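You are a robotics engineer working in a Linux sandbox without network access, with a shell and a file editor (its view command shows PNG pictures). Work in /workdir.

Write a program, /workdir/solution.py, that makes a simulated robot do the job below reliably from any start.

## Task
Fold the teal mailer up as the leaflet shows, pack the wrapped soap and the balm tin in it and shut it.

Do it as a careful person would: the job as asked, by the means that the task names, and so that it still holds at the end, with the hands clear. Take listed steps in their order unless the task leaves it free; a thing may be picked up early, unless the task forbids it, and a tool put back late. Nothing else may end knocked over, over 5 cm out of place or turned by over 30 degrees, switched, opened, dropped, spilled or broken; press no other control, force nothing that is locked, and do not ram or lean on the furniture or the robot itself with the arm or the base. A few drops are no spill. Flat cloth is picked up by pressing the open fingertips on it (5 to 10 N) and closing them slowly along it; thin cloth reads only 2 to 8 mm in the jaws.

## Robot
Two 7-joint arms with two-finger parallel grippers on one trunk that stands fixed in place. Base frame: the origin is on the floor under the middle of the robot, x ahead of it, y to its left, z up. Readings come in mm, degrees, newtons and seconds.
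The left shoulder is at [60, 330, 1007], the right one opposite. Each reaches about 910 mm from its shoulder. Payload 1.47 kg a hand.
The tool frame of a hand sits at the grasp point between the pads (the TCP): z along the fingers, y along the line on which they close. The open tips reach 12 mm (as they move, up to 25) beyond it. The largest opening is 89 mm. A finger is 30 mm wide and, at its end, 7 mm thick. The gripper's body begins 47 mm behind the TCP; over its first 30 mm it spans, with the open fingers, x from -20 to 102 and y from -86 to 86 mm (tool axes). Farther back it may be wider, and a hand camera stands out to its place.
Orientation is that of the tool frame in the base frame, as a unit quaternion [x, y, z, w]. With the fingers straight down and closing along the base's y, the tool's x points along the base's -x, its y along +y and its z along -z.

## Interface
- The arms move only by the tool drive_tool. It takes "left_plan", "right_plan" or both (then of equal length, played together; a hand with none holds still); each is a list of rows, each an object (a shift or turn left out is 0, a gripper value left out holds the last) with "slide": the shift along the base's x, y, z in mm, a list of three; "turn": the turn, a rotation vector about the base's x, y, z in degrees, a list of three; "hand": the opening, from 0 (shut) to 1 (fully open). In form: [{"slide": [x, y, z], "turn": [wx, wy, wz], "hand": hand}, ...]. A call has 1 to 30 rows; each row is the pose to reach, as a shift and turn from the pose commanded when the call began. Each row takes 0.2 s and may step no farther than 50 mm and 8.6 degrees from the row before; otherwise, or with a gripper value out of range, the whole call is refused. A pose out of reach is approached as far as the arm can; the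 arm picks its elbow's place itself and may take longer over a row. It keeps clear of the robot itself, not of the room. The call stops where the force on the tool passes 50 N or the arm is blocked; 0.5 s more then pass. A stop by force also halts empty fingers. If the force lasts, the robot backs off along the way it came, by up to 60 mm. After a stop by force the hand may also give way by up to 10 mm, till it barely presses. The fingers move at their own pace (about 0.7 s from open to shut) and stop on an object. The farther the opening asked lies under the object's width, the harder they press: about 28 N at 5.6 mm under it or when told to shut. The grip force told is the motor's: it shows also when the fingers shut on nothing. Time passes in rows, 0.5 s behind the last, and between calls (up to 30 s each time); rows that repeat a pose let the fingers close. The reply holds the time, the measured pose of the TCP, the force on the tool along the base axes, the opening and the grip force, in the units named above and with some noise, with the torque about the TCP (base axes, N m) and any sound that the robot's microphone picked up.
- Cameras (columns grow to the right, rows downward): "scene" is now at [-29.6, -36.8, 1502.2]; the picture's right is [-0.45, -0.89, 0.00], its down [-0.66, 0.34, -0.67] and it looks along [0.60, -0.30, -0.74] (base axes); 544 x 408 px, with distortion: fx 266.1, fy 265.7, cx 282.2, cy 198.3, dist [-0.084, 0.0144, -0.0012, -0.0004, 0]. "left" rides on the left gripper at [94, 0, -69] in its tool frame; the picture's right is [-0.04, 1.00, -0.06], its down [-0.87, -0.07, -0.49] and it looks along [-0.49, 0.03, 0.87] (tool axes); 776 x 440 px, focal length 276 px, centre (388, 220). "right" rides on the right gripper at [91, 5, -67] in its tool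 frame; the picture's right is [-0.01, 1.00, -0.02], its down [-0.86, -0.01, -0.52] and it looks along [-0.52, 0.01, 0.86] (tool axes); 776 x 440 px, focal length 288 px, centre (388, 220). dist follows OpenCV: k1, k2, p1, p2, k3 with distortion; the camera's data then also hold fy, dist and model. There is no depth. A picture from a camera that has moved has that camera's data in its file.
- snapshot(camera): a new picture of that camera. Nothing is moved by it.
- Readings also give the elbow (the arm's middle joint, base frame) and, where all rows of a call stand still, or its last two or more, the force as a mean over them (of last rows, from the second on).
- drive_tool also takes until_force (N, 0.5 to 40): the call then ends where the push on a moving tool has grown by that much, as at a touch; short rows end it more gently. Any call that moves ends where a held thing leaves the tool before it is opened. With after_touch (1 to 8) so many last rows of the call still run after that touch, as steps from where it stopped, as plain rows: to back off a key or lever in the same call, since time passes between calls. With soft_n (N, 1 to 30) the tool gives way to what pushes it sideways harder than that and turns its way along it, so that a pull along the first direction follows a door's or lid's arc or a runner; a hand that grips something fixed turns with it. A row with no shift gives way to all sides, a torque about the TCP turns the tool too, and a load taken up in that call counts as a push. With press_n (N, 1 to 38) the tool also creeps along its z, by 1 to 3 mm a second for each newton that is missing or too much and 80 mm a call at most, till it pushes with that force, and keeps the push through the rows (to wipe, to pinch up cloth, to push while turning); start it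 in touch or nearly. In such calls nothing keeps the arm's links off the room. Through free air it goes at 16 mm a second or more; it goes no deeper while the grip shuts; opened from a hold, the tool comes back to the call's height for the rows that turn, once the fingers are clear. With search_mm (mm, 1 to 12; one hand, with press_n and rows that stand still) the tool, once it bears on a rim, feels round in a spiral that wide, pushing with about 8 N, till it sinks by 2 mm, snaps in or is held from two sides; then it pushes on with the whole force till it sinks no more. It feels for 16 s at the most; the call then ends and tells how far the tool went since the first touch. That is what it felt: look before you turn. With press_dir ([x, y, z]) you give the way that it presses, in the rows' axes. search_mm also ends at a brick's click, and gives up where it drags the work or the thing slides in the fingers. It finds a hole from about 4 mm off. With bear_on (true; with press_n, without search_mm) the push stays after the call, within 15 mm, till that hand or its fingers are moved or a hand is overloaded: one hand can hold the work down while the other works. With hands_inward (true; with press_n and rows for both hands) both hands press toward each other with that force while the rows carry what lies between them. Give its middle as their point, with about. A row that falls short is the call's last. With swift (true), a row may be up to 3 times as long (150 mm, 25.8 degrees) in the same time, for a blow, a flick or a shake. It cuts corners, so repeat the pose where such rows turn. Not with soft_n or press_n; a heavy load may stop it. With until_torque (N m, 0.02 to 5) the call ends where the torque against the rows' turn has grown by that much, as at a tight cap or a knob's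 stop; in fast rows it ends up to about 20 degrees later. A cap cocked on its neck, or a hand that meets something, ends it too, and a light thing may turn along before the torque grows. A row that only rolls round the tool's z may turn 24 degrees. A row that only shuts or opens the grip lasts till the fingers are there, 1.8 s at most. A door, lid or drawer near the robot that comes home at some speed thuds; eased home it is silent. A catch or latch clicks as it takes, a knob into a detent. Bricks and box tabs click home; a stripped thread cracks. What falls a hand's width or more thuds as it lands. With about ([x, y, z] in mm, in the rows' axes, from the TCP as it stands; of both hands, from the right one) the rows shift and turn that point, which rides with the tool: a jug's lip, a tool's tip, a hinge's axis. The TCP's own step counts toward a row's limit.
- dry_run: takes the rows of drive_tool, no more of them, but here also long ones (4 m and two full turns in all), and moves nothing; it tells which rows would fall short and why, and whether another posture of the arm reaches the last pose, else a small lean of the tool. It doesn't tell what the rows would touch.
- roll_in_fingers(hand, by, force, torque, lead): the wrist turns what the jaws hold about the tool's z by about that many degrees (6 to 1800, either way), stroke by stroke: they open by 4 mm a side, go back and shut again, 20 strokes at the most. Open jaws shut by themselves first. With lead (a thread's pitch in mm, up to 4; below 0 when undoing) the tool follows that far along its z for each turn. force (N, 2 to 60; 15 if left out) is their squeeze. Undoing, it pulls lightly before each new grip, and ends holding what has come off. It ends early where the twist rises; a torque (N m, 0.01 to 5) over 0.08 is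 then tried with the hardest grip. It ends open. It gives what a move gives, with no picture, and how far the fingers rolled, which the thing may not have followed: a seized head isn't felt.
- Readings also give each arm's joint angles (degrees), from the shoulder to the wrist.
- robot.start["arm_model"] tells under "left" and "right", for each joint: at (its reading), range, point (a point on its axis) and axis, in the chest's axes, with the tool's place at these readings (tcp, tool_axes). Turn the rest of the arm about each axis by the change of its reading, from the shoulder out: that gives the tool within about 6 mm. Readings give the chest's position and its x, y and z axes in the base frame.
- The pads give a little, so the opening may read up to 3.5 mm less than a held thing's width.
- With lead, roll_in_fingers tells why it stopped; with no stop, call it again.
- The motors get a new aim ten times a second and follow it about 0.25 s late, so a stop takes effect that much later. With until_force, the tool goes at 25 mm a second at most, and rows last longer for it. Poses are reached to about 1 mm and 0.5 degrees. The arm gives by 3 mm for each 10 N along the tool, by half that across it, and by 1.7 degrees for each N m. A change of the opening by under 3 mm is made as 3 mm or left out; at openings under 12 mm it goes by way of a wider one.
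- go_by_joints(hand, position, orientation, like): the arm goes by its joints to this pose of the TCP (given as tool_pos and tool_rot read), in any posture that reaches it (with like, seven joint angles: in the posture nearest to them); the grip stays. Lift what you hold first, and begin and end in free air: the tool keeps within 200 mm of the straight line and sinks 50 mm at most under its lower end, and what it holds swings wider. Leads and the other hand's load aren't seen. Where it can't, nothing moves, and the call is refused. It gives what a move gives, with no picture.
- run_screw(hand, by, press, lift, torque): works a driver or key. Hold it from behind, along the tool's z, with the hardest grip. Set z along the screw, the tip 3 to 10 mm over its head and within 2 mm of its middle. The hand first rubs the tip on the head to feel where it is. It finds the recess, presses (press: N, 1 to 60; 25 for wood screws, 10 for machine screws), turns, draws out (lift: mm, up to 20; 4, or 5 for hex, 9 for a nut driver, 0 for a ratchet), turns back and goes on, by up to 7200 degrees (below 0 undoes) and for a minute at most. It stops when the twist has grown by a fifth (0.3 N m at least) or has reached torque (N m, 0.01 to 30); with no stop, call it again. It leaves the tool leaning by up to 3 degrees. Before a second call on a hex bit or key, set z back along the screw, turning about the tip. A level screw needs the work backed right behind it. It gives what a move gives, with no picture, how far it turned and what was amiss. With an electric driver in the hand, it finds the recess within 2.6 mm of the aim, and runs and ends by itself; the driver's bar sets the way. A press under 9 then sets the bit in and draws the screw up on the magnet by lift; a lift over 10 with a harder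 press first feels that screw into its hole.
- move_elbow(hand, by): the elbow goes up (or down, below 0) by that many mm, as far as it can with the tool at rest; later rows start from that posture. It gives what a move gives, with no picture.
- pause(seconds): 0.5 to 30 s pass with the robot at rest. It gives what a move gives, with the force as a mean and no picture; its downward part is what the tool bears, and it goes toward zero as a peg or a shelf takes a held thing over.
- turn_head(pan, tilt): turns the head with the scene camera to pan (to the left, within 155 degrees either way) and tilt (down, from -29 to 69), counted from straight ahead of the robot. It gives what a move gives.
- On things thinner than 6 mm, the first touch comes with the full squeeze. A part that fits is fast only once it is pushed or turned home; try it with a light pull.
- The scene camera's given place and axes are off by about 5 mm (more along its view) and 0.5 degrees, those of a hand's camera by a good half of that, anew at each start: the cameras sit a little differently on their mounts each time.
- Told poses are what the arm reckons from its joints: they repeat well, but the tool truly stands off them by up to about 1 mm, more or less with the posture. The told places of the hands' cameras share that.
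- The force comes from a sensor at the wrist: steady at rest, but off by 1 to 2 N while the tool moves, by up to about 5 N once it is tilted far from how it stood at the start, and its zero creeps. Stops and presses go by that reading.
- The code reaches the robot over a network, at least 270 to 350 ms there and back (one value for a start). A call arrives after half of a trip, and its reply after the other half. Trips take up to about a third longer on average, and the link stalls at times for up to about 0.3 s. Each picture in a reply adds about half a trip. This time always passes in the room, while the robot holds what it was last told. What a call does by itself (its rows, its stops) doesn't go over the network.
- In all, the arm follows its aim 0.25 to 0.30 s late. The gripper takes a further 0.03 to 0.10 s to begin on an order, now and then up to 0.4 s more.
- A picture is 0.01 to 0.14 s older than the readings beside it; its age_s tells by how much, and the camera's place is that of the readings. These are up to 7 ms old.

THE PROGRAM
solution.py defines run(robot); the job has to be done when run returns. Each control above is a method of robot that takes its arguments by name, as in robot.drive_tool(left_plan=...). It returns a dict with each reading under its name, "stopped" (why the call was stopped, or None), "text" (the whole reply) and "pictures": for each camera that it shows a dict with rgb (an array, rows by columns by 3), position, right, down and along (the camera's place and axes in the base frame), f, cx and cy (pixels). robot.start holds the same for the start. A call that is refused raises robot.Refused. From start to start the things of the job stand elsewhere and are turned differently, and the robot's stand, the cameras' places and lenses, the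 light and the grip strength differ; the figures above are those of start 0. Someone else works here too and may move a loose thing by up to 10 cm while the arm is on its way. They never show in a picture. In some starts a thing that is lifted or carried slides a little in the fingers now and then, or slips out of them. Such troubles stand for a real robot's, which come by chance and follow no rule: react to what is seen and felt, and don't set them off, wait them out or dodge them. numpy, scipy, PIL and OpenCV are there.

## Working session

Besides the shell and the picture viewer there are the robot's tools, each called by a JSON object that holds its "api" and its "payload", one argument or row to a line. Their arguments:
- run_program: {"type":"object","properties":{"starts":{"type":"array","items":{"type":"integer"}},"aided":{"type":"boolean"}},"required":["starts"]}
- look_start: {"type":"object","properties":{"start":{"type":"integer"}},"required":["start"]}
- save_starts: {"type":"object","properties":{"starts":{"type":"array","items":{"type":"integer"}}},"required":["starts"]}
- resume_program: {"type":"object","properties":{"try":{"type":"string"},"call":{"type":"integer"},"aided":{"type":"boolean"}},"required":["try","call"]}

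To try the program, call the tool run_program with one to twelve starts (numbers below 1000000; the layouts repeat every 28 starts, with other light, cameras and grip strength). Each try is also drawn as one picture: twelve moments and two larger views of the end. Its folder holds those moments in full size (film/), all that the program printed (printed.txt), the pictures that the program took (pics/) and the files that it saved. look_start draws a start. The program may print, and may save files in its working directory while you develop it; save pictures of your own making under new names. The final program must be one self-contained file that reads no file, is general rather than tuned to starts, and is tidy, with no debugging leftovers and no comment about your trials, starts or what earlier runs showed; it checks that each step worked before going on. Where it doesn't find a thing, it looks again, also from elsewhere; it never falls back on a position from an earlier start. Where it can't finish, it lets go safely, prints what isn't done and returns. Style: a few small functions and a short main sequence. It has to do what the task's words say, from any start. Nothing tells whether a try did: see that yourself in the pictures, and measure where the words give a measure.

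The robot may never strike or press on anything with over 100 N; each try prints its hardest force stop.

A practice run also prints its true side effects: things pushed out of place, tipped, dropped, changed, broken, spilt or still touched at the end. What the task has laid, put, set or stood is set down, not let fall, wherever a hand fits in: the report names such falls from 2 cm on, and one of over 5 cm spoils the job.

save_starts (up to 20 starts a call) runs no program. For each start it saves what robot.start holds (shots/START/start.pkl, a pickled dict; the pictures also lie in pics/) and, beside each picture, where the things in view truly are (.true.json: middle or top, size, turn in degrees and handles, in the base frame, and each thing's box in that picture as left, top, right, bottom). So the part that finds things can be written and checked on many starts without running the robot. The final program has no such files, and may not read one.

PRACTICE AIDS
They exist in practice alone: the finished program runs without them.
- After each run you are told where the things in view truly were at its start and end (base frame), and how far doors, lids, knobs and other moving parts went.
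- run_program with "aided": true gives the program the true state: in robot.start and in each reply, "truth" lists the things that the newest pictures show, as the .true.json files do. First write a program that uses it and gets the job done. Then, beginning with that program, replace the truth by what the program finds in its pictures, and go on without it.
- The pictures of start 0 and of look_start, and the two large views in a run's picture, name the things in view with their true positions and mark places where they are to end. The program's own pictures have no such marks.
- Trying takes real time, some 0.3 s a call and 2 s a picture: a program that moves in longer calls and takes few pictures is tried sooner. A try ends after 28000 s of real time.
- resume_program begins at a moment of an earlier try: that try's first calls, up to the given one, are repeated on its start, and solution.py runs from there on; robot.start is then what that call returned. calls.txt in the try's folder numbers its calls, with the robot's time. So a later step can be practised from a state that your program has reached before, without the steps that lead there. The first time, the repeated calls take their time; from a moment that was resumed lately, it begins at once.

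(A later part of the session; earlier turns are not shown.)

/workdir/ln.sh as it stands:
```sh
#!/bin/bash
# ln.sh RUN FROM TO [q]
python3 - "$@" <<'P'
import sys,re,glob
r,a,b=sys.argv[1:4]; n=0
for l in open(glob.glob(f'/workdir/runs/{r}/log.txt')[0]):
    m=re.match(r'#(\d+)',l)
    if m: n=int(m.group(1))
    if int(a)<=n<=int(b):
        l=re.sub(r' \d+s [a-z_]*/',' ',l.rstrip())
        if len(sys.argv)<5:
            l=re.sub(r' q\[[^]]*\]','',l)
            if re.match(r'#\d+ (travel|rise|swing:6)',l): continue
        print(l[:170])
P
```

{"api": "run_program", "payload": {
  "starts": [0,13,4,6,21,25],
  "aided": true
}}

```text
start 0: the program ran to its end; ended at 1295 s after 585 calls; force stops 0; side effects: none; picture: runs/083_start0/film.png
truly, at the start (base frame, mm): teal mailer middle [549.0, -199.0, 743.0], turned -97.0 degrees; wrapped soap middle [693.0, -447.0, 751.0], turned 5.0 degrees; teal mailer inside top [553.0, -199.0, 745.0], turned -97.0 degrees; balm tin middle [452.0, -505.0, 751.0], turned 14.0 degrees; teal mailer right front ear middle [451.0, -303.0, 743.0], turned to -0.0 degrees (shut 90.0, open 0.0); teal mailer left front ear middle [478.0, -75.0, 743.0], turned to -0.0 degrees (shut 90.0, open 0.0); teal mailer left wall top middle [567.0, -44.0, 743.0], turned to 0.0 degrees (shut 90.0, open 0.0); teal mailer left inner wall middle [571.0, -12.0, 743.0], turned to 0.0 degrees (shut 90.0, open 0.0); teal mailer left outer wall middle [563.0, -77.0, 743.0], turned to -0.0 degrees (shut 90.0, open 0.0); teal mailer right inner wall middle [527.0, -386.0, 743.0], turned to 0.0 degrees (shut 90.0, open 0.0); teal mailer right wall top middle [531.0, -354.0, 743.0], turned to 0.0 degrees (shut 90.0, open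 0.0); teal mailer front wall middle [464.0, -189.0, 743.0], turned to 0.0 degrees (shut 90.0, open 0.0); teal mailer right outer wall middle [535.0, -321.0, 743.0], turned to -0.0 degrees (shut 90.0, open 0.0); scrap tin middle [573.0, 130.0, 755.0], turned -70.0 degrees; teal mailer left back ear middle [646.0, -95.0, 743.0], turned to 0.0 degrees (shut 90.0, open 0.0); knurled top nut middle [622.0, 296.0, 879.0], turned -95.0 degrees
truly, at the end (base frame, mm): teal mailer right wall top middle [544.0, -267.0, 803.0], turned to 87.4 degrees (shut 90.0, open 0.0); teal mailer left wall top middle [590.0, -92.0, 802.0], turned to 91.5 degrees (shut 90.0, open 0.0); teal mailer right outer wall middle [543.0, -270.0, 773.0], turned to 89.5 degrees (shut 90.0, open 0.0); teal mailer right lid wing middle [546.0, -259.0, 778.0], turned to 89.0 degrees (shut 90.0, open 0.0); teal mailer left outer wall middle [590.0, -89.0, 773.0], turned to 89.5 degrees (shut 90.0, open 0.0); teal mailer left lid wing middle [588.0, -100.0, 779.0], turned to 89.0 degrees (shut 90.0, open 0.0); teal mailer lid middle [567.0, -180.0, 800.0], turned to 91.5 degrees (shut 90.0, open 0.0); scrap tin middle [573.0, 130.0, 755.0], turned -70.0 degrees; teal mailer front wall middle [512.0, -165.0, 773.0], turned to 89.4 degrees (shut 90.0, open 0.0); teal mailer back wall middle [621.0, -194.0, 773.0], turned to 90.9 degrees (shut 90.0, open 0.0); knurled top nut middle [622.0, 296.0, 879.0], turned -95.0 degrees; chrome handle middle [590.0, 299.0, 862.0], turned -95.0 degrees; chrome dome middle [622.0, 296.0, 835.0], turned -95.0 degrees
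truly, parts that move: teal mailer right front ear turns from 90 (shut) to 0 (open) degrees: -0 at the start, -6.1 to 131.3 on the way, 89.5 at the end; teal mailer left front ear turns from 90 (shut) to 0 (open) degrees: -0 at the start, -6.1 to 137.9 on the way, 89.5 at the end; teal mailer left wall top turns from 90 (shut) to 0 (open) degrees: 0 at the start, -0.3 to 99.3 on the way, 91.5 at the end; teal mailer left inner wall turns from 90 (shut) to 0 (open) degrees: 0 at the start, 0 to 107.6 on the way, 87.8 at the end; teal mailer left outer wall turns from 90 (shut) to 0 (open) degrees: -0 at the start, -0.1 to 94.7 on the way, 89.5 at the end; teal mailer right inner wall turns from 90 (shut) to 0 (open) degrees: 0 at the start, 0 to 108.9 on the way, 91.9 at the end; teal mailer right wall top turns from 90 (shut) to 0 (open) degrees: 0 at the start, 0 to 96 on the way, 87.4 at the end; teal mailer front wall turns from 90 (shut) to 0 (open) degrees: 0 at the start, 0 to 137.8 on the way, 89.4 at the end
  !#23 slide_stroke/rise:661 stopped in row 3 (right hand): the held thing left the tool; the commanded pose is now the measured one
  !#37 slide_stroke/rise:661 stopped in row 3 (right hand): the held thing left the tool; the commanded pose is now the measured one
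  !#94 raise_back/swing:1003 stopped in row 6 (right hand): the held thing left the tool; the commanded pose is now the measured one
  !#161 fold_ears/hold_aloft:1102 stopped in row 8 (left hand): the held thing left the tool; the commanded pose is now the measured one
7 fold_ears: the left hand has no grip on the ears
  !#297 lock_side/roll_inner_wall:1176 stopped in row 5 (left hand): the held thing left the tool; the commanded pose is now the measured one
12 pack: the right hand has no grip on the wrapped soap
CHECK FAILED 14 fold the right wing #442 bw=91 fw=89 lbe=90 lfe=90 liw=87 low=90 lwt=94 l=10 rbe=90 rfe=90 riw=91 rlw=53 row=90 rwt=88 D[-2,0,1] -0
CHECK FAILED 15 fold the left wing #496 bw=91 fw=90 lbe=90 lfe=90 liw=88 llw=54 low=90 lwt=92 l=10 rbe=90 rfe=90 riw=92 rlw=77 row=90 rwt=88 D[-1,0,0] -0
END ALL #585 bw=91 fw=89 lbe=90 lfe=90 liw=88 llw=89 low=90 lwt=92 l=92 rbe=90 rfe=90 riw=92 rlw=89 row=90 rwt=87 tf=88 D[-1,1,0] -1

start 13: the program ran to its end; ended at 1228 s after 538 calls; force stops 0; side effects: none; picture: runs/083_start13/film.png
truly, at the start (base frame, mm): teal mailer middle [489.0, -284.0, 735.0], turned 19.0 degrees; wrapped soap middle [454.0, -496.0, 743.0], turned -10.0 degrees; teal mailer inside top [488.0, -280.0, 736.0], turned 19.0 degrees; balm tin middle [591.0, -544.0, 742.0], turned -35.0 degrees; teal mailer tuck flap middle [409.0, -46.0, 735.0], turned to -0.0 degrees (shut 90.0, open 0.0); scrap tin middle [381.0, 55.0, 747.0], turned -86.0 degrees; teal mailer right lid wing middle [533.0, -89.0, 735.0], turned to 0.0 degrees (shut 90.0, open 0.0); teal mailer lid middle [435.0, -122.0, 735.0], turned to -0.0 degrees (shut 90.0, open 0.0); knurled top nut middle [425.0, 255.0, 870.0], turned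 -90.0 degrees; chrome handle middle [392.0, 255.0, 853.0], turned -90.0 degrees; teal mailer right back ear middle [571.0, -167.0, 735.0], turned to 0.0 degrees (shut 90.0, open 0.0); teal mailer back wall middle [462.0, -202.0, 735.0], turned to -0.0 degrees (shut 90.0, open 0.0); teal mailer left lid wing middle [336.0, -155.0, 735.0], turned to 0.0 degrees (shut 90.0, open 0.0); chrome dome middle [425.0, 255.0, 826.0], turned -90.0 degrees; teal mailer left front ear middle [407.0, -401.0, 735.0], turned to -0.0 degrees (shut 90.0, open 0.0); teal mailer left back ear middle [353.0, -240.0, 735.0], turned to 0.0 degrees (shut 90.0, open 0.0)
truly, at the end (base frame, mm): teal mailer middle [539.0, -220.0, 735.0], turned -109.0 degrees; wrapped soap middle [555.0, -189.0, 746.0], turned 161.0 degrees; teal mailer inside top [543.0, -222.0, 736.0], turned -109.0 degrees; balm tin middle [530.0, -259.0, 745.0], turned 62.0 degrees; teal mailer right lid wing middle [535.0, -311.0, 845.0], turned to 75.6 degrees (shut 90.0, open 0.0); teal mailer left lid wing middle [592.0, -147.0, 845.0], turned to 76.9 degrees (shut 90.0, open 0.0); teal mailer right wall top middle [510.0, -306.0, 794.0], turned to 87.7 degrees (shut 90.0, open 0.0); teal mailer left wall top middle [569.0, -135.0, 794.0], turned to 90.4 degrees (shut 90.0, open 0.0); teal mailer tuck flap middle [550.0, -224.0, 903.0], turned to 76.0 degrees (shut 90.0, open 0.0); teal mailer right outer wall middle [509.0, -309.0, 764.0], turned to 89.5 degrees (shut 90.0, open 0.0); teal mailer left outer wall middle [570.0, -132.0, 764.0], turned to 89.5 degrees (shut 90.0, open 0.0); teal mailer left front ear middle [539.0, -125.0, 763.0], turned to 89.5 degrees (shut 90.0, open 0.0); teal mailer right front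 ear middle [480.0, -295.0, 763.0], turned to 89.5 degrees (shut 90.0, open 0.0); teal mailer left inner wall middle [568.0, -139.0, 765.0], turned to 88.9 degrees (shut 90.0, open 0.0); teal mailer lid middle [583.0, -236.0, 848.0], turned to 9.8 degrees (shut 90.0, open 0.0); teal mailer front wall middle [486.0, -202.0, 764.0], turned to 89.8 degrees (shut 90.0, open 0.0)
truly, parts that move: teal mailer tuck flap turns from 90 (shut) to 0 (open) degrees: -0 at the start, -0 to 129.8 on the way, 76 at the end; teal mailer right lid wing turns from 90 (shut) to 0 (open) degrees: 0 at the start, -2.1 to 130 on the way, 75.6 at the end; teal mailer lid turns from 90 (shut) to 0 (open) degrees: -0 at the start, -4 to 24 on the way, 9.8 at the end; teal mailer right back ear turns from 90 (shut) to 0 (open) degrees: 0 at the start, -5.1 to 128.3 on the way, 89.5 at the end; teal mailer back wall turns from 90 (shut) to 0 (open) degrees: -0 at the start, -0 to 91.3 on the way, 90.3 at the end; teal mailer left lid wing turns from 90 (shut) to 0 (open) degrees: 0 at the start, 0 to 132.4 on the way, 76.9 at the end; teal mailer left front ear turns from 90 (shut) to 0 (open) degrees: -0 at the start, -6.2 to 135.9 on the way, 89.5 at the end; teal mailer left back ear turns from 90 (shut) to 0 (open) degrees: 0 at the start, -5.1 to 135.5 on the way, 89.5 at the end
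  !#23 slide_stroke/rise:661 stopped in row 3 (right hand): the held thing left the tool; the commanded pose is now the measured one
  !#37 slide_stroke/rise:661 stopped in row 3 (right hand): the held thing left the tool; the commanded pose is now the measured one
  !#79 slide_stroke/rise:661 stopped in row 3 (left hand): the held thing left the tool; the commanded pose is now the measured one
  !#150 raise_back/swing:1003 stopped in row 8 (right hand): the held thing left the tool; the commanded pose is now the measured one
  !#490 checked/lower_lid:1439 left hand out of reach,approached as far as the arm can: row 2 (row 2: the arm is stretched; short by 4.0 mm and 0.0 degrees)
  !#491 checked/lower_lid:1441 left hand out of reach,approached as far as the arm can: row 2 (row 2: the arm is stretched; short by 0.0 mm and 0.0 degrees)
CHECK FAILED 17 lower the lid #498 bw=90 fw=90 lbe=90 lfe=90 liw=89 llw=77 low=90 lwt=90 l=10 rbe=90 rfe=90 riw=92 rlw=76 row=90 rwt=88 tf=76 D[0,-1,1] -1
  !#509 checked/lower_lid:1439 left hand out of reach,approached as far as the arm can: row 7 (row 7: the arm is stretched; short by 3.0 mm and 0.0 degrees)
  !#510 checked/lower_lid:1441 left hand out of reach,approached as far as the arm can: row 2 (row 2: the arm is stretched; short by 0.0 mm and 0.0 degrees)
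CHECK FAILED 17 lower the lid #517 bw=90 fw=90 lbe=90 lfe=90 liw=89 llw=77 low=90 lwt=90 l=10 rbe=90 rfe=90 riw=92 rlw=76 row=90 rwt=88 tf=76 D[1,-1,1] -1
  !#528 checked/lower_lid:1439 left hand out of reach,approached as far as the arm can: row 7 (row 7: the arm is stretched; short by 3.0 mm and 0.0 degrees)
  !#529 checked/lower_lid:1441 left hand out of reach,approached as far as the arm can: row 2 (row 2: the arm is stretched; short by 0.0 mm and 0.0 degrees)
CHECK FAILED 17 lower the lid #536 bw=90 fw=90 lbe=90 lfe=90 liw=89 llw=77 low=90 lwt=90 l=10 rbe=90 rfe=90 riw=92 rlw=76 row=90 rwt=88 tf=76 D[0,-2,1] -0
END 17 #538 bw=90 fw=90 lbe=90 lfe=90 liw=89 llw=77 low=90 lwt=90 l=10 rbe=90 rfe=90 riw=92 rlw=76 row=90 rwt=88 tf=76 D[0,-2,1] -0

start 4: the program ran to its end; ended at 1146 s after 511 calls; force stops 0; side effects: none; picture: runs/083_start4/film.png
truly, at the start (base frame, mm): teal mailer middle [526.0, -72.0, 733.0], turned 9.0 degrees; wrapped soap middle [498.0, -321.0, 742.0], turned -169.0 degrees; teal mailer inside top [525.0, -68.0, 735.0], turned 9.0 degrees; balm tin middle [343.0, -248.0, 741.0], turned -134.0 degrees; teal mailer back wall middle [512.0, 13.0, 733.0], turned to -0.0 degrees (shut 90.0, open 0.0); teal mailer lid middle [499.0, 96.0, 733.0], turned to -0.0 degrees (shut 90.0, open 0.0); teal mailer left back ear middle [399.0, -7.0, 733.0], turned to 0.0 degrees (shut 90.0, open 0.0); teal mailer left lid wing middle [396.0, 81.0, 733.0], turned to 0.0 degrees (shut 90.0, open 0.0); teal mailer left outer wall middle [404.0, -91.0, 733.0], turned to -0.0 degrees (shut 90.0, open 0.0); teal mailer tuck flap middle [486.0, 176.0, 733.0], turned to -0.0 degrees (shut 90.0, open 0.0); teal mailer left front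 ear middle [426.0, -174.0, 733.0], turned to -0.0 degrees (shut 90.0, open 0.0); teal mailer right lid wing middle [601.0, 114.0, 733.0], turned to 0.0 degrees (shut 90.0, open 0.0); teal mailer left wall top middle [372.0, -97.0, 733.0], turned to 0.0 degrees (shut 90.0, open 0.0); teal mailer right back ear middle [626.0, 30.0, 733.0], turned to 0.0 degrees (shut 90.0, open 0.0); teal mailer left inner wall middle [340.0, -102.0, 733.0], turned to 0.0 degrees (shut 90.0, open 0.0); teal mailer right outer wall middle [647.0, -53.0, 733.0], turned to -0.0 degrees (shut 90.0, open 0.0)
truly, at the end (base frame, mm): teal mailer right wall top middle [467.0, -85.0, 793.0], turned to 89.2 degrees (shut 90.0, open 0.0); teal mailer left wall top middle [467.0, 96.0, 793.0], turned to 89.1 degrees (shut 90.0, open 0.0); teal mailer right outer wall middle [467.0, -88.0, 763.0], turned to 89.5 degrees (shut 90.0, open 0.0); teal mailer right lid wing middle [468.0, -77.0, 768.0], turned to 89.0 degrees (shut 90.0, open 0.0); teal mailer left outer wall middle [467.0, 99.0, 763.0], turned to 89.5 degrees (shut 90.0, open 0.0); teal mailer left lid wing middle [467.0, 88.0, 769.0], turned to 89.0 degrees (shut 90.0, open 0.0); teal mailer lid middle [468.0, 5.0, 790.0], turned to 91.5 degrees (shut 90.0, open 0.0); scrap tin middle [353.0, 290.0, 745.0], turned -108.0 degrees; teal mailer front wall middle [410.0, 5.0, 763.0], turned to 89.4 degrees (shut 90.0, open 0.0); teal mailer tuck flap middle [413.0, 5.0, 762.0], turned to 88.1 degrees (shut 90.0, open 0.0); teal mailer back wall middle [523.0, 6.0, 763.0], turned to 90.9 degrees (shut 90.0, open 0.0); knurled top nut middle [378.0, 448.0, 869.0], turned -83.0 degrees; chrome handle middle [346.0, 444.0, 852.0], turned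 -83.0 degrees; chrome dome middle [378.0, 448.0, 825.0], turned -83.0 degrees; leaflet middle [844.0, -21.0, 865.0], turned -78.0 degrees
truly, parts that move: teal mailer back wall turns from 90 (shut) to 0 (open) degrees: -0 at the start, -0 to 92.4 on the way, 90.9 at the end; teal mailer lid turns from 90 (shut) to 0 (open) degrees: -0 at the start, -7.3 to 91.5 on the way, 91.5 at the end; teal mailer left back ear turns from 90 (shut) to 0 (open) degrees: 0 at the start, -5.2 to 132.5 on the way, 89.5 at the end; teal mailer left lid wing turns from 90 (shut) to 0 (open) degrees: 0 at the start, 0 to 130.9 on the way, 89 at the end; teal mailer left outer wall turns from 90 (shut) to 0 (open) degrees: -0 at the start, -0 to 94.5 on the way, 89.5 at the end; teal mailer tuck flap turns from 90 (shut) to 0 (open) degrees: -0 at the start, -0 to 125 on the way, 88.1 at the end; teal mailer left front ear turns from 90 (shut) to 0 (open) degrees: -0 at the start, -5.6 to 137.7 on the way, 89.6 at the end; teal mailer right lid wing turns from 90 (shut) to 0 (open) degrees: 0 at the start, -1.3 to 130.5 on the way, 89 at the end
  !#37 slide_stroke/rise:661 stopped in row 3 (right hand): the held thing left the tool; the commanded pose is now the measured one
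  !#51 slide_stroke/rise:661 stopped in row 3 (right hand): the held thing left the tool; the commanded pose is now the measured one
13 pack: the right hand has no grip on the balm tin
  !#495 checked/tuck_in:1462 stopped in row 28 (right hand): the held thing left the tool; the commanded pose is now the measured one
END ALL #511 bw=91 fw=89 lbe=90 lfe=90 liw=90 llw=89 low=90 lwt=89 l=92 rbe=90 rfe=90 riw=90 rlw=89 row=90 rwt=89 tf=88 D[1,0,0] -0

start 6: the program ran to its end; ended at 849 s after 385 calls; force stops 0; side effects: none; picture: runs/083_start6/film.png
truly, at the start (base frame, mm): teal mailer middle [417.0, -156.0, 736.0], turned -122.0 degrees; wrapped soap middle [411.0, -508.0, 744.0], turned -30.0 degrees; teal mailer inside top [421.0, -158.0, 738.0], turned -122.0 degrees; balm tin middle [586.0, -508.0, 744.0], turned 9.0 degrees; teal mailer right inner wall middle [319.0, -316.0, 736.0], turned to 0.0 degrees (shut 90.0, open 0.0); teal mailer right wall top middle [336.0, -288.0, 736.0], turned to 0.0 degrees (shut 90.0, open 0.0); teal mailer right back ear middle [429.0, -298.0, 736.0], turned to 0.0 degrees (shut 90.0, open 0.0); teal mailer right outer wall middle [353.0, -260.0, 736.0], turned to -0.0 degrees (shut 90.0, open 0.0); teal mailer left front ear middle [405.0, -13.0, 736.0], turned to -0.0 degrees (shut 90.0, open 0.0); teal mailer right lid wing middle [509.0, -334.0, 736.0], turned to 0.0 degrees (shut 90.0, open 0.0); teal mailer front wall middle [344.0, -111.0, 736.0], turned to 0.0 degrees (shut 90.0, open 0.0); teal mailer left outer wall middle [482.0, -51.0, 736.0], turned to -0.0 degrees (shut 90.0, open 0.0); teal mailer left wall top middle [499.0, -23.0, 736.0], turned to 0.0 degrees (shut 90.0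, open 0.0); scrap tin middle [362.0, 104.0, 749.0], turned -105.0 degrees; teal mailer left inner wall middle [516.0, 5.0, 736.0], turned to 0.0 degrees (shut 90.0, open 0.0); teal mailer right front ear middle [285.0, -209.0, 736.0], turned to -0.0 degrees (shut 90.0, open 0.0)
truly, at the end (base frame, mm): teal mailer middle [518.0, -158.0, 736.0], turned -103.0 degrees; wrapped soap middle [377.0, -557.0, 744.0], turned -28.0 degrees; teal mailer inside top [522.0, -159.0, 738.0], turned -103.0 degrees; balm tin middle [586.0, -508.0, 744.0], turned 9.0 degrees; teal mailer right lid wing middle [553.0, -272.0, 851.0], turned to 1.3 degrees (shut 90.0, open 0.0); teal mailer left lid wing middle [599.0, -70.0, 851.0], turned to 0.0 degrees (shut 90.0, open 0.0); teal mailer right wall top middle [498.0, -246.0, 795.0], turned to 90.5 degrees (shut 90.0, open 0.0); teal mailer left wall top middle [538.0, -70.0, 795.0], turned to 93.1 degrees (shut 90.0, open 0.0); teal mailer right outer wall middle [498.0, -249.0, 766.0], turned to 89.5 degrees (shut 90.0, open 0.0); teal mailer right front ear middle [467.0, -239.0, 765.0], turned to 89.5 degrees (shut 90.0, open 0.0); teal mailer left outer wall middle [539.0, -67.0, 766.0], turned to 89.5 degrees (shut 90.0, open 0.0); teal mailer right inner wall middle [499.0, -243.0, 766.0], turned to 88.8 degrees (shut 90.0, open 0.0); teal mailer left inner wall middle [537.0, -74.0, 766.0], turned to 86.2 degrees (shut 90.0, open 0.0); teal mailer right back ear middle [530.0, -253.0, 765.0], turned to 89.5 degrees (shut 90.0, open 0.0); teal mailer left back ear middle [569.0, -77.0, 765.0], turned to 89.5 degrees (shut 90.0, open 0.0); teal mailer tuck flap middle [579.0, -172.0, 931.0], turned to 0.0 degrees (shut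 90.0, open 0.0)
truly, parts that move: teal mailer right inner wall turns from 90 (shut) to 0 (open) degrees: 0 at the start, 0 to 108.8 on the way, 88.8 at the end; teal mailer right wall top turns from 90 (shut) to 0 (open) degrees: 0 at the start, 0 to 99.4 on the way, 90.5 at the end; teal mailer right back ear turns from 90 (shut) to 0 (open) degrees: 0 at the start, -5.1 to 127.5 on the way, 89.5 at the end; teal mailer right outer wall turns from 90 (shut) to 0 (open) degrees: -0 at the start, -0 to 93.5 on the way, 89.5 at the end; teal mailer left front ear turns from 90 (shut) to 0 (open) degrees: -0 at the start, -6.4 to 139.2 on the way, 89.5 at the end; teal mailer right lid wing turns from 90 (shut) to 0 (open) degrees: 0 at the start, -1.9 to 14.9 on the way, 1.3 at the end; teal mailer front wall turns from 90 (shut) to 0 (open) degrees: 0 at the start, 0 to 137.9 on the way, 89.2 at the end; teal mailer left outer wall turns from 90 (shut) to 0 (open) degrees: -0 at the start, -0.1 to 94.5 on the way, 89.5 at the end
  !#23 slide_stroke/rise:661 stopped in row 3 (left hand): the held thing left the tool; the commanded pose is now the measured one
  !#37 slide_stroke/rise:661 stopped in row 3 (left hand): the held thing left the tool; the commanded pose is now the measured one
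12 pack: a finger landed on the wrapped soap
12 pack: the wrapped soap is not to be seen
12 pack: the wrapped soap is not to be seen
END 12 #385 bw=89 fw=89 lbe=90 lfe=90 liw=86 low=90 lwt=93 rbe=90 rfe=90 riw=89 row=90 rwt=90 D[0,-2,-1] -0

start 21: the program ran to its end; ended at 1151 s after 502 calls; force stops 0; side effects: none; picture: runs/083_start21/film.png
truly, at the start (base frame, mm): teal mailer middle [562.0, 138.0, 735.0], turned -34.0 degrees; wrapped soap middle [809.0, -56.0, 743.0], turned 170.0 degrees; teal mailer inside top [564.0, 141.0, 737.0], turned -34.0 degrees; balm tin middle [606.0, -74.0, 742.0], turned -16.0 degrees; teal mailer left wall top middle [433.0, 225.0, 735.0], turned to 0.0 degrees (shut 90.0, open 0.0); teal mailer left inner wall middle [406.0, 244.0, 735.0], turned to 0.0 degrees (shut 90.0, open 0.0); teal mailer left outer wall middle [460.0, 207.0, 735.0], turned to -0.0 degrees (shut 90.0, open 0.0); teal mailer left front ear middle [420.0, 132.0, 735.0], turned to -0.0 degrees (shut 90.0, open 0.0); teal mailer left back ear middle [515.0, 273.0, 735.0], turned to 0.0 degrees (shut 90.0, open 0.0); teal mailer front wall middle [514.0, 67.0, 735.0], turned to 0.0 degrees (shut 90.0, open 0.0); teal mailer back wall middle [611.0, 209.0, 735.0], turned to -0.0 degrees (shut 90.0, open 0.0); teal mailer left lid wing middle [573.0, 338.0, 735.0], turned to 0.0 degrees (shut 90.0, open 0.0); teal mailer right front ear middle [610.0, 3.0, 735.0], turned to -0.0 degrees (shut 90.0, open 0.0); scrap tin middle [407.0, 440.0, 748.0], turned -82.0 degrees; teal mailer lid middle [658.0, 279.0, 735.0], turned to -0.0 degrees (shut 90.0, open 0.0); teal mailer right outer wall middle [664.0, 69.0, 735.0],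 turned to -0.0 degrees (shut 90.0, open 0.0)
truly, at the end (base frame, mm): teal mailer middle [594.0, 130.0, 735.0], turned -80.0 degrees; wrapped soap middle [595.0, 165.0, 746.0], turned -170.0 degrees; teal mailer inside top [598.0, 130.0, 737.0], turned -80.0 degrees; balm tin middle [604.0, 92.0, 745.0], turned -71.0 degrees; teal mailer right lid wing middle [639.0, 48.0, 848.0], turned to 75.1 degrees (shut 90.0, open 0.0); teal mailer left lid wing middle [609.0, 221.0, 848.0], turned to 74.4 degrees (shut 90.0, open 0.0); teal mailer right wall top middle [610.0, 41.0, 794.0], turned to 87.9 degrees (shut 90.0, open 0.0); teal mailer left wall top middle [579.0, 218.0, 794.0], turned to 88.5 degrees (shut 90.0, open 0.0); teal mailer tuck flap middle [615.0, 133.0, 911.0], turned to 67.6 degrees (shut 90.0, open 0.0); teal mailer right outer wall middle [610.0, 37.0, 765.0], turned to 89.5 degrees (shut 90.0, open 0.0); teal mailer left outer wall middle [578.0, 222.0, 765.0], turned to 89.5 degrees (shut 90.0, open 0.0); teal mailer right inner wall middle [609.0, 44.0, 766.0], turned to 91.4 degrees (shut 90.0, open 0.0); teal mailer left inner wall middle [580.0, 215.0, 765.0], turned to 90.8 degrees (shut 90.0, open 0.0); teal mailer lid middle [645.0, 138.0, 849.0], turned to 6.5 degrees (shut 90.0, open 0.0); teal mailer front wall middle [539.0, 120.0, 765.0], turned to 89.9 degrees (shut 90.0, open 0.0); teal mailer back wall middle [650.0, 139.0, 765.0], turned to 89.5 degrees (shut 90.0, open 0.0)
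truly, parts that move: teal mailer left wall top turns from 90 (shut) to 0 (open) degrees: 0 at the start, 0 to 99.1 on the way, 88.5 at the end; teal mailer left inner wall turns from 90 (shut) to 0 (open) degrees: 0 at the start, 0 to 107.9 on the way, 90.8 at the end; teal mailer left outer wall turns from 90 (shut) to 0 (open) degrees: -0 at the start, -0 to 94.6 on the way, 89.5 at the end; teal mailer left front ear turns from 90 (shut) to 0 (open) degrees: -0 at the start, -8.1 to 135.7 on the way, 89.5 at the end; teal mailer left back ear turns from 90 (shut) to 0 (open) degrees: 0 at the start, -5 to 132.7 on the way, 89.5 at the end; teal mailer front wall turns from 90 (shut) to 0 (open) degrees: 0 at the start, 0 to 138.7 on the way, 89.9 at the end; teal mailer back wall turns from 90 (shut) to 0 (open) degrees: -0 at the start, -0 to 91.7 on the way, 89.5 at the end; teal mailer left lid wing turns from 90 (shut) to 0 (open) degrees: 0 at the start, -1.5 to 129.1 on the way, 74.4 at the end
  !#23 slide_stroke/rise:661 stopped in row 3 (left hand): the held thing left the tool; the commanded pose is now the measured one
CHECK FAILED 16 fold the tuck flap #454 bw=90 fw=90 lbe=90 lfe=90 liw=91 llw=74 low=90 lwt=88 l=10 rbe=90 rfe=90 riw=91 rlw=75 row=90 rwt=88 tf=74 D[-1,-1,0] 0
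CHECK FAILED 16 fold the tuck flap #477 bw=90 fw=90 lbe=90 lfe=90 liw=91 llw=74 low=90 lwt=88 l=6 rbe=90 rfe=90 riw=91 rlw=75 row=90 rwt=88 tf=69 D[0,-1,0] 0
CHECK FAILED 16 fold the tuck flap #500 bw=90 fw=90 lbe=90 lfe=90 liw=91 llw=74 low=90 lwt=88 l=6 rbe=90 rfe=90 riw=91 rlw=75 row=90 rwt=88 tf=68 D[0,-1,0] 0
END 16 #502 bw=90 fw=90 lbe=90 lfe=90 liw=91 llw=74 low=90 lwt=88 l=6 rbe=90 rfe=90 riw=91 rlw=75 row=90 rwt=88 tf=68 D[0,-1,0] 0

start 25: the program ran to its end; ended at 1196 s after 505 calls; force stops 0; side effects: none; picture: runs/083_start25/film.png
truly, at the start (base frame, mm): teal mailer middle [426.0, -178.0, 734.0], turned -9.0 degrees; wrapped soap middle [329.0, -422.0, 742.0], turned -90.0 degrees; teal mailer inside top [427.0, -174.0, 736.0], turned -9.0 degrees; balm tin middle [429.0, -355.0, 742.0], turned 171.0 degrees; teal mailer back wall middle [441.0, -93.0, 734.0], turned to -0.0 degrees (shut 90.0, open 0.0); teal mailer lid middle [454.0, -9.0, 734.0], turned to -0.0 degrees (shut 90.0, open 0.0); teal mailer right back ear middle [554.0, -113.0, 734.0], turned to 0.0 degrees (shut 90.0, open 0.0); teal mailer right lid wing middle [557.0, -26.0, 734.0], turned to 0.0 degrees (shut 90.0, open 0.0); teal mailer left back ear middle [327.0, -75.0, 734.0], turned to 0.0 degrees (shut 90.0, open 0.0); teal mailer left lid wing middle [352.0, 8.0, 734.0], turned to 0.0 degrees (shut 90.0, open 0.0); teal mailer right outer wall middle [548.0, -198.0, 734.0], turned to -0.0 degrees (shut 90.0, open 0.0); teal mailer tuck flap middle [468.0, 70.0, 734.0], turned to -0.0 degrees (shut 90.0, open 0.0); teal mailer left outer wall middle [305.0, -157.0, 734.0], turned to -0.0 degrees (shut 90.0, open 0.0); teal mailer right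 wall top middle [580.0, -203.0, 734.0], turned to 0.0 degrees (shut 90.0, open 0.0); teal mailer front wall middle [412.0, -262.0, 734.0], turned to 0.0 degrees (shut 90.0, open 0.0); teal mailer left wall top middle [273.0, -152.0, 734.0], turned to -0.0 degrees (shut 90.0, open 0.0)
truly, at the end (base frame, mm): teal mailer right wall top middle [499.0, -238.0, 794.0], turned to 90.0 degrees (shut 90.0, open 0.0); teal mailer left wall top middle [543.0, -63.0, 793.0], turned to 92.4 degrees (shut 90.0, open 0.0); teal mailer right outer wall middle [498.0, -241.0, 764.0], turned to 89.5 degrees (shut 90.0, open 0.0); teal mailer right lid wing middle [502.0, -230.0, 769.0], turned to 89.0 degrees (shut 90.0, open 0.0); teal mailer left outer wall middle [544.0, -59.0, 764.0], turned to 89.5 degrees (shut 90.0, open 0.0); teal mailer left lid wing middle [542.0, -70.0, 770.0], turned to 89.0 degrees (shut 90.0, open 0.0); teal mailer lid middle [522.0, -150.0, 791.0], turned to 91.5 degrees (shut 90.0, open 0.0); teal mailer front wall middle [466.0, -136.0, 764.0], turned to 89.5 degrees (shut 90.0, open 0.0); teal mailer tuck flap middle [469.0, -137.0, 763.0], turned to 88.1 degrees (shut 90.0, open 0.0); scrap tin middle [442.0, 178.0, 747.0], turned -113.0 degrees; teal mailer back wall middle [575.0, -164.0, 764.0], turned to 90.9 degrees (shut 90.0, open 0.0); knurled top nut middle [487.0, 332.0, 870.0], turned -97.0 degrees; chrome handle middle [454.0, 336.0, 853.0], turned -97.0 degrees; chrome dome middle [487.0, 332.0, 826.0], turned -97.0 degrees; leaflet middle [807.0, -229.0, 866.0], turned -94.0 degrees
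truly, parts that move: teal mailer back wall turns from 90 (shut) to 0 (open) degrees: -0 at the start, -0 to 91.4 on the way, 90.9 at the end; teal mailer lid turns from 90 (shut) to 0 (open) degrees: -0 at the start, -2.1 to 91.5 on the way, 91.5 at the end; teal mailer right back ear turns from 90 (shut) to 0 (open) degrees: 0 at the start, -5.2 to 127.6 on the way, 89.5 at the end; teal mailer right lid wing turns from 90 (shut) to 0 (open) degrees: 0 at the start, -1.5 to 129.2 on the way, 89 at the end; teal mailer left back ear turns from 90 (shut) to 0 (open) degrees: 0 at the start, -5.2 to 135.2 on the way, 89.5 at the end; teal mailer left lid wing turns from 90 (shut) to 0 (open) degrees: 0 at the start, 0 to 129.7 on the way, 89 at the end; teal mailer right outer wall turns from 90 (shut) to 0 (open) degrees: -0 at the start, -0 to 93.6 on the way, 89.5 at the end; teal mailer tuck flap turns from 90 (shut) to 0 (open) degrees: -0 at the start, -0 to 126.3 on the way, 88.1 at the end
  !#23 slide_stroke/rise:661 stopped in row 3 (right hand): the held thing left the tool; the commanded pose is now the measured one
  !#37 slide_stroke/rise:661 stopped in row 3 (left hand): the held thing left the tool; the commanded pose is now the measured one
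  !#51 slide_stroke/rise:661 stopped in row 3 (left hand): the held thing left the tool; the commanded pose is now the measured one
  !#136 raise_back/swing:1003 stopped in row 8 (right hand): the held thing left the tool; the commanded pose is now the measured one
  !#489 checked/tuck_in:1462 stopped in row 30 (right hand): the held thing left the tool; the commanded pose is now the measured one
END ALL #505 bw=91 fw=90 lbe=90 lfe=90 liw=87 llw=89 low=90 lwt=92 l=92 rbe=90 rfe=90 riw=89 rlw=89 row=90 rwt=90 tf=88 D[0,0,0] -0
```

```bash
cd /workdir; ./ln.sh 083_start13 484 498 q; echo; ./ln.sh 083_start21 445 456; echo;  ./ln.sh 083_start6 310 345; ls runs/083_start6/pics | tail -50 | tr '\n' ' '
```

```text
#484 travel:669 l[175.6,-29.5,172.4] F[0.5,0.2,-0.2] o0 q[39,35,-3,74,2,70,106]  D[1,0,1] -0
#485 swing:676 l[174.6,-29.9,172.0] F[0.7,0.1,-0.1] o0 q[39,35,-3,74,2,70,107]  D[1,0,1] -0
  look485 [537.7,-228.8,732.5,-109.4]  c0.06 |  D[0,-1,1] -1
#489 lower_lid:1438 r[109.3,33.9,142.5] F[0.6,-0.4,0.2] o0 q[-10,4,7,124,4,51,111] l[110.9,32.2,141.3] F[0.4,-0.3,-0.2] o0 q[39,68,-1,22,4,89,118]  D[0,-1,1] -1
#490 lower_lid:1439 r[106.3,33.5,142.6] F[0.7,0.2,0.2] o0 q[-10,5,7,124,4,51,112] l[109.9,31.2,141.5] F[0.5,0.0,-0.1] o0 q[39,72,0,15,4,91,118]  D[0,-1,1] -1
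  !#490 checked/lower_lid:1439 left hand out of reach,approached as far as the arm can: row 2 (row 2: the arm is stretched; short by 4.0 mm and 0.0 degrees)
#491 lower_lid:1441 r[98.7,33.7,141.8] F[2.1,0.3,-0.3] o0 q[-9,5,7,123,4,51,113] l[103.6,30.2,142.0] F[1.5,-0.2,-1.0] o0 q[40,69,0,20,3,89,118] llw=82 rlw=81 D[-3,-1,1] -
  !#491 checked/lower_lid:1441 left hand out of reach,approached as far as the arm can: row 2 (row 2: the arm is stretched; short by 0.0 mm and 0.0 degrees)
#492 lower_lid:1443 llw=85 D[-3,-1,1] -1
#493 lower_lid:1444 r[126.7,33.3,141.9] F[0.2,0.0,0.3] o0 q[-11,4,6,125,5,51,109] l[131.2,31.3,141.0] F[0.5,-0.1,-0.2] o0 q[36,58,4,41,0,80,117] llw=77 rlw=76 D[-3,-1,1] 
#494 travel:669 r[175.2,-30.0,172.4] F[0.6,0.0,0.1] o0 q[-12,-12,4,136,1,55,109]  D[-3,-1,1] -1
#495 travel:669 l[174.8,-29.9,172.2] F[0.8,-0.1,0.0] o0 q[35,35,3,74,-2,71,117]  D[-3,-1,1] -1
  look495 [538.6,-226.1,732.5,-109.3]  c0.06 |  D[0,-1,1] -1
CHECK FAILED 17 lower the lid #498 bw=90 fw=90 lbe=90 lfe=90 liw=89 llw=77 low=90 lwt=90 l=10 rbe=90 rfe=90 riw=92 rlw=76 row=90 rwt=88 tf=76 D[0,-1,1] -1

#445 fold_tuck:1418 l[13.7,-9.8,136.6] F[-1.0,-1.1,4.0] o0 l=14 tf=127 D[1,3,0] 0
#446 fold_tuck:1419 H[-1,-1,4]  D[1,3,0] 0
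#447 fold_tuck:1420 l[149.3,-50.1,189.7] F[-0.9,0.5,0.5] o0 l=10 tf=74 D[1,3,0] 0
  look451 [594.8,129.5,734.0,-80.3] tf:43/74 c0.03 |  D[-1,-1,0] 0
CHECK FAILED 16 fold the tuck flap #454 bw=90 fw=90 lbe=90 lfe=90 liw=91 llw=74 low=90 lwt=88 l=10 rbe=90 rfe=90 riw=91 rlw=75 row=90 rwt=88 tf=74 D[-1,-1,0] 0

#310 pick_up:1328 r[365.8,-30.3,23.9] F[0.7,-0.2,1.7] o68  D[0,-2,-1] -0
  look319 [519.8,-158.6,735.4,-102.6]  c0.12 |  D[0,-2,-1] -0
  look324 [519.3,-157.9,735.4,-102.8]  c0.09 |  D[0,-1,-1] -0
  look329 [519.5,-157.8,735.4,-102.7]  c0.09 |  D[1,-1,-1] -0
  look334 [519.7,-158.6,735.4,-102.8]  c0.11 |  D[0,-2,-1] -0
  look339 [519.7,-158.7,735.4,-102.8]  c0.12 |  D[0,-2,-1] -0
  look344 [519.7,-158.4,735.4,-102.5]  c0.12 |  D[0,-2,-1] -0
373_left.json 373_left.png 376_scene.json 376_scene.png 377_right.json 377_right.png 378_left.json 378_left.png 381_scene.json 381_scene.png 382_right.json 382_right.png 383_left.json 383_left.png 392_scene.json 392_scene.png 393_right.json 393_right.png 394_left.json 394_left.png 397_scene.json 397_scene.png 398_right.json 398_right.png 399_left.json 399_left.png 402_scene.json 402_scene.png 403_right.json 403_right.png 404_left.json 404_left.png 407_scene.json 407_scene.png 408_right.json 408_right.png 409_left.json 409_left.png 412_scene.json 412_scene.png 413_right.json 413_right.png 414_left.json 414_left.png 417_scene.json 417_scene.png 418_right.json 418_right.png 419_left.json 419_left.png 
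```

```bash
cd /workdir && ./ln.sh 083_start0 412 470 q; echo; ./ln.sh 083_start6 296 319
```

```text
#412 set_down:1347 r[39.2,4.3,27.0] F[0.3,-0.3,-0.4] o56 q[13,22,7,121,-30,43,-122]  D[0,0,0] -0
#413 touch:658 r[39.3,3.8,14.0] F[0.8,-0.1,-0.2] o56 q[13,23,6,121,-32,41,-121]  D[0,0,0] -0
#414 grip:653 r[38.0,4.1,14.1] F[0.2,-1.1,2.5] o63 q[13,24,7,121,-32,41,-121]  D[0,0,0] -0
#415 set_down:1355 r[25.9,-10.8,99.7] F[0.7,-0.6,-1.2] o63 q[13,13,10,120,-25,52,-126]  D[0,0,0] -0
#416 rise:661 r[25.4,-10.1,109.9] F[0.4,-0.3,-0.6] o63 q[13,12,10,119,-24,54,-126]  D[0,0,0] -0
#417 travel:669 r[-0.3,-5.1,115.6] F[-0.4,-0.2,-0.7] o89 q[6,14,13,117,-4,50,-145] l=5 D[0,0,2] -0 t2
== 14 fold the right wing call 418
#419 travel:669 r[175.4,-30.4,171.3] F[0.1,0.2,-0.2] o0 q[-5,-9,4,132,1,57,-167] l=8 D[0,0,0] -0
#420 travel:669 l[174.7,-29.6,171.8] F[-0.5,-0.5,-0.2] o0 q[29,27,6,86,-3,68,-160]  D[0,0,0] -0
#421 travel:669 r[175.6,-29.7,172.3] F[-0.1,0.1,-0.3] o0 q[-5,-9,4,131,1,58,-167]  D[0,0,0] -0
#422 swing:676 r[175.1,-30.5,172.5] F[-0.1,0.1,-0.2] o0 q[-1,-9,0,132,0,58,-146]  D[0,0,0] -0
  look422 [546.2,-177.5,741.7,-105.0]  c0.05 |  D[0,0,0] 0
#426 travel:669 l[174.8,-29.8,171.9] F[-0.4,-0.5,-0.1] o0 q[29,27,6,86,-3,68,-160]  D[0,0,0] 0
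#427 swing:676 l[175.1,-29.6,171.9] F[-0.6,-0.3,-0.1] o0 q[32,27,2,86,-1,68,-159]  D[0,0,0] 0
#428 travel:669 l[89.4,-38.8,79.7] F[-0.6,-0.6,0.0] o30 q[39,32,4,96,-8,46,-148]  D[0,0,0] 0
#429 hold_wall:943 l[89.4,-32.8,42.6] F[-0.8,-0.2,0.1] o30 q[39,36,4,96,-8,42,-147]  D[0,0,0] 0
#430 grip:653 l[89.6,-32.8,42.1] F[-0.3,-0.7,0.2] o10 q[39,36,4,96,-8,42,-147]  D[0,0,1] 0
  look430 [545.5,-178.4,741.7,-104.7]  c0.06 |  D[-1,-1,1] -0
#434 fold_wing:1394 r[120.3,92.4,102.3] F[-0.5,0.1,-0.4] o0 q[2,14,-5,120,24,37,-166] H[-1,0,0]  D[0,-1,1] -0
#435 fold_wing:1396 r[79.3,10.7,112.8] F[21.0,3.9,11.9] o0 q[6,1,-1,137,27,31,-160] H[15,-8,3] rlw=84 D[-10,2,9] 1 t6
#436 fold_wing:1396 r[70.5,16.8,115.6] F[23.2,1.7,15.2] o0 q[6,2,-1,135,27,31,-160] H[17,-5,2] rlw=88 D[-13,6,12] 2 t7
#437 fold_wing:1397 H[18,4,11] H[18,-7,3] rlw=92 D[-14,5,11] 1 t7
#438 fold_wing:1398 r[129.6,-15.8,130.7] F[-0.6,0.0,-0.6] o0 q[3,-8,-4,142,21,36,-162] H[0,0,0] bw=91 l=10 rlw=53 D[-1,-1,1] -0
#439 travel:669 r[174.9,-29.8,172.6] F[0.0,-0.2,-0.3] o0 q[0,-9,-1,132,0,57,-147] H[-1,0,0]  D[-1,-1,1] -0
  look439 [544.5,-178.5,741.6,-104.6]  c0.05 |  D[-2,0,1] -0
CHECK FAILED 14 fold the right wing #442 bw=91 fw=89 lbe=90 lfe=90 liw=87 low=90 lwt=94 l=10 rbe=90 rfe=90 riw=91 rlw=53 row=90 rwt=88 D[-2,0,1] -0
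#443 travel:669 r[175.4,-30.3,171.3] F[0.1,-0.2,-0.2] o0 q[0,-9,-1,132,0,57,-146] H[-1,0,0]  D[-2,0,1] -0
#444 grip:653 l[91.2,-30.7,42.3] F[-0.6,-0.2,-0.3] o22 q[39,36,4,96,-8,42,-147]  D[-1,-1,0] -0
#445 rise:661 l[91.1,-30.6,110.8] F[-0.5,-0.3,-0.3] o22 q[40,30,3,93,-6,50,-149]  D[-1,-1,0] -0
#446 travel:669 l[174.9,-30.7,171.2] F[-0.5,-0.5,-0.2] o0 q[31,26,4,86,-2,67,-160]  D[-1,-1,0] -0
#447 travel:669 r[174.3,-30.3,172.5] F[0.2,-0.1,-0.5] o0 q[0,-9,-1,131,0,58,-147]  D[-1,-1,0] -0
#448 travel:669 l[174.9,-29.8,172.3] F[-0.4,-0.6,-0.1] o0 q[31,27,4,86,-2,67,-160]  D[-1,-1,0] -0
#449 travel:669 r[175.5,-29.3,172.4] F[0.0,-0.1,-0.5] o0 q[0,-9,-1,132,0,57,-147]  D[-1,-1,0] -0
#450 swing:676 r[175.3,-30.4,172.5] F[-0.1,0.1,-0.5] o0 q[0,-9,-1,132,0,57,-147]  D[-1,-1,0] -0
  look450 [544.8,-177.9,741.6,-104.9]  c0.05 |  D[-1,-1,0] -0
#454 travel:669 l[175.1,-30.1,172.3] F[-0.1,-0.6,0.0] o0 q[31,27,4,86,-2,67,-161]  D[-1,-1,0] -0
#455 swing:676 l[175.0,-30.2,172.2] F[-0.4,-0.6,-0.1] o0 q[31,27,3,86,-2,67,-159]  D[-1,-1,0] -0
#456 travel:669 l[89.8,-38.5,79.6] F[-0.5,-0.5,-0.3] o30 q[39,32,4,96,-8,45,-147]  D[-1,-1,0] -0
#457 hold_wall:943 l[89.5,-32.1,41.9] F[-0.4,-0.4,0.0] o30 q[40,36,2,96,-8,41,-147]  D[-1,-1,0] -0
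#458 grip:653 l[89.2,-32.4,41.5] F[-0.2,-0.7,0.0] o10 q[40,36,2,96,-8,41,-147]  D[0,-1,1] -0
  look458 [544.6,-179.5,741.6,-104.3]  c0.06 |  D[-1,-1,1] -1
#462 fold_wing:1394 r[119.7,92.5,102.6] F[-0.3,0.1,-0.6] o0 q[3,14,-6,120,23,38,-166] H[0,-1,1]  D[-1,-1,1] -1
#463 fold_wing:1396 r[68.3,2.6,103.4] F[1.0,-0.7,0.0] o0 q[7,2,0,137,23,30,-158] H[1,0,0] rlw=123 D[-2,0,1] 0
#464 fold_wing:1396 r[59.3,9.0,103.7] F[0.6,-0.8,0.1] o0 q[8,3,0,135,23,30,-157] H[1,-1,0] rlw=136 D[-2,0,1] 0
#465 fold_wing:1397 H[1,-1,0] l=8 D[-2,0,1] 0
#466 fold_wing:1398 r[130.0,-15.4,129.9] F[-0.4,-0.3,-0.5] o0 q[3,-8,-4,142,22,36,-164] H[-1,-1,0] rlw=79 D[-1,-1,1] 0
#467 travel:669 r[175.2,-30.3,171.6] F[-0.3,-0.1,-0.1] o0 q[0,-9,-1,132,0,57,-148] H[0,-1,0]  D[-1,-1,1] 0
  look467 [544.5,-178.7,741.6,-104.3]  c0.07 |  D[-1,-1,1] 0
== 15 fold the left wing call 470

  look299 [520.0,-158.6,735.4,-102.6]  c0.12 |  D[0,-2,-1] -0
#307 come_down:1298 r[365.3,-30.6,77.0] F[0.4,-0.1,0.2] o68  D[0,-2,-1] -0
#309 come_down:1298 r[365.0,-30.8,29.5] F[0.7,0.1,0.0] o68  D[0,-2,-1] -0
#310 pick_up:1328 r[365.8,-30.3,23.9] F[0.7,-0.2,1.7] o68  D[0,-2,-1] -0
  look319 [519.8,-158.6,735.4,-102.6]  c0.12 |  D[0,-2,-1] -0
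```

```bash
cd /workdir && grep -n " l=" runs/083_start0/log.txt | sed 's/ q\[[^]]*\]//g' | cut -c1-170 | head -20; ./ln.sh 083_start0 156 185
```

```text
86:#91 219s raise_back/pry:1018 r[105.9,182.6,100.2] F[0.4,5.4,2.1] o23 H[2,-2,32] bw=26 l=23 rlw=16 D[-1,-1,0] -0
88:#93 225s raise_back/pry:1020 r[101.9,230.4,6.1] F[-0.9,-0.1,-0.3] o22 H[2,-2,32] bw=8 l=7 rlw=4 D[-1,-1,0] -0
89:#94 227s raise_back/swing:1003 r[105.4,212.4,40.2] F[-0.2,0.9,-0.5] o0 H[1,-2,32] bw=15 l=12 D[-1,-1,0] -0
91:#95 232s raise_back/swing:1003 r[104.0,76.5,138.4] F[-0.3,1.6,-0.5] o0 H[1,-2,32] bw=76 l=20 rlw=9 D[-1,-1,0] -0
93:#97 239s checked/raise_back:1056 r[189.9,219.6,110.7] F[-0.3,-0.4,-0.7] o0 H[1,-2,32] bw=37 l=10 rlw=4 D[-1,-1,0] -0
109:#114 280s fold_back/swing:1003 r[104.1,8.8,106.6] F[-0.8,0.2,0.5] o0 H[0,-3,32] l=15 rlw=8 D[0,0,1] -0
122:#129 315s hold_down/travel:669 r[55.3,-7.4,18.2] F[-0.4,-0.5,-0.7] o0 l=10 D[0,0,1] -0
228:#252 623s lock_side/hold_upright:922 l[89.4,0.8,45.4] F[-0.2,-1.2,8.5] o14 bw=87 fw=89 lbe=87 lfe=87 l=2 D[-2,0,0] -0
229:#253 625s lock_side/hold_upright:926 l[89.9,-0.7,47.1] F[-0.7,-0.1,3.5] o21 bw=85 fw=86 l=4 D[-2,0,0] -0
230:  look253 [546.0,-178.9,741.7,-104.7] fw:75/86 rwt:8/1 riw:-6/1 lfe:70/86 lwt:10/1 liw:-7/1 c0.05 | bw=85 fw=86 lbe=86 lfe=86 low=52 l=5 rbe=73 rfe=76 rlw=4 row=46 D[
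251:#274 679s travel/rise:661 l[90.1,0.4,113.6] F[-0.8,0.3,-0.3] o21 l=7 D[-4,4,0] -3
264:  look288 [546.3,-178.0,741.7,-104.5] lfe:70/84 lwt:12/1 c0.05 | bw=87 fw=88 lbe=84 lfe=84 low=49 l=7 rbe=90 rfe=90 riw=92 rlw=4 row=90 rwt=88 D[-2,-1,1] 1
369:#417 950s pack/travel:669 r[-0.3,-5.1,115.6] F[-0.4,-0.2,-0.7] o89 l=5 D[0,0,2] -0 t2
371:#419 953s park/travel:669 r[175.4,-30.4,171.3] F[0.1,0.2,-0.2] o0 l=8 D[0,0,0] -0
386:#438 992s checked/fold_wing:1398 r[129.6,-15.8,130.7] F[-0.6,0.0,-0.6] o0 H[0,0,0] bw=91 l=10 rlw=53 D[-1,-1,1] -0
389:CHECK FAILED 14 fold the right wing #442 bw=91 fw=89 lbe=90 lfe=90 liw=87 low=90 lwt=94 l=10 rbe=90 rfe=90 riw=91 rlw=53 row=90 rwt=88 D[-2,0,1] -0
408:#465 1042s checked/fold_wing:1397 H[1,-1,0] l=8 D[-2,0,1] 0
427:#489 1082s checked/fold_wing:1396 l[81.9,12.7,113.3] F[18.0,1.6,10.0] o0 H[14,-4,2] llw=87 l=22 rlw=82 D[5,1,9] -1 t5
430:#492 1093s checked/fold_wing:1398 l[128.3,-16.2,129.8] F[-0.4,-0.6,-0.3] o0 H[0,0,0] llw=54 l=10 rlw=77 D[-1,-1,1] -0
433:CHECK FAILED 15 fold the left wing #496 bw=91 fw=90 lbe=90 lfe=90 liw=88 llw=54 low=90 lwt=92 l=10 rbe=90 rfe=90 riw=92 rlw=77 row=90 rwt=88 D[-1,0,0] -0
#160 hold_ears:907 l[89.7,1.5,20.6] F[-0.6,-0.2,3.1] o3 bw=75 lbe=90 lfe=90 D[0,1,1] -0
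#161 hold_aloft:1102 l[90.0,1.9,62.9] F[-0.4,-0.1,0.1] o0 lbe=77 lfe=80 D[3,0,0] 1
  !#161 fold_ears/hold_aloft:1102 stopped in row 8 (left hand): the held thing left the tool; the commanded pose is now the measured one
  look168 [528.2,-178.2,741.7,-104.4]  c0.09 |  D[-1,-1,0] 0
#173 hold_ears:907 l[89.5,1.2,20.6] F[-1.7,0.3,1.4] o3 bw=72 fw=76 lbe=88 lfe=88 D[1,0,0] 0
#174 hold_aloft:1102 l[89.7,1.5,66.6] F[-0.5,0.3,-0.3] o3  D[1,0,46] 0
#175 square_up:960 r[166.3,-16.7,125.8] F[-0.2,-0.3,-0.5] o0 l[94.0,18.2,20.0] F[-0.8,0.2,-0.6] o3  D[-4,17,-1] 0
  look177 [545.0,-180.1,788.7,-104.2] lfe:71/89 c0.03 |  D[-2,0,-1] 0
#181 fold_ear:1086 r[135.4,88.0,30.4] F[-1.3,-0.2,-0.7] o0 H[0,0,0]  D[-2,-1,-1] -1
#182 fold_ear:1088 r[105.9,25.6,29.8] F[-0.1,0.0,-0.6] o0 H[1,-1,0] lbe=92 lfe=93 rbe=85 D[-5,-5,0] -4
#183 fold_ear:1089 r[75.1,29.1,29.9] F[-0.4,-0.8,-0.7] o0 H[0,0,0] lfe=91 rbe=127 D[-3,0,0] 0
#184 fold_ear:1090 H[0,0,0]  D[-3,0,-1] 0
#185 fold_ear:1091 r[161.0,-0.9,74.3] F[-0.8,-0.1,-0.6] o0 H[-1,1,0] rbe=73 D[-3,-1,0] 0
```

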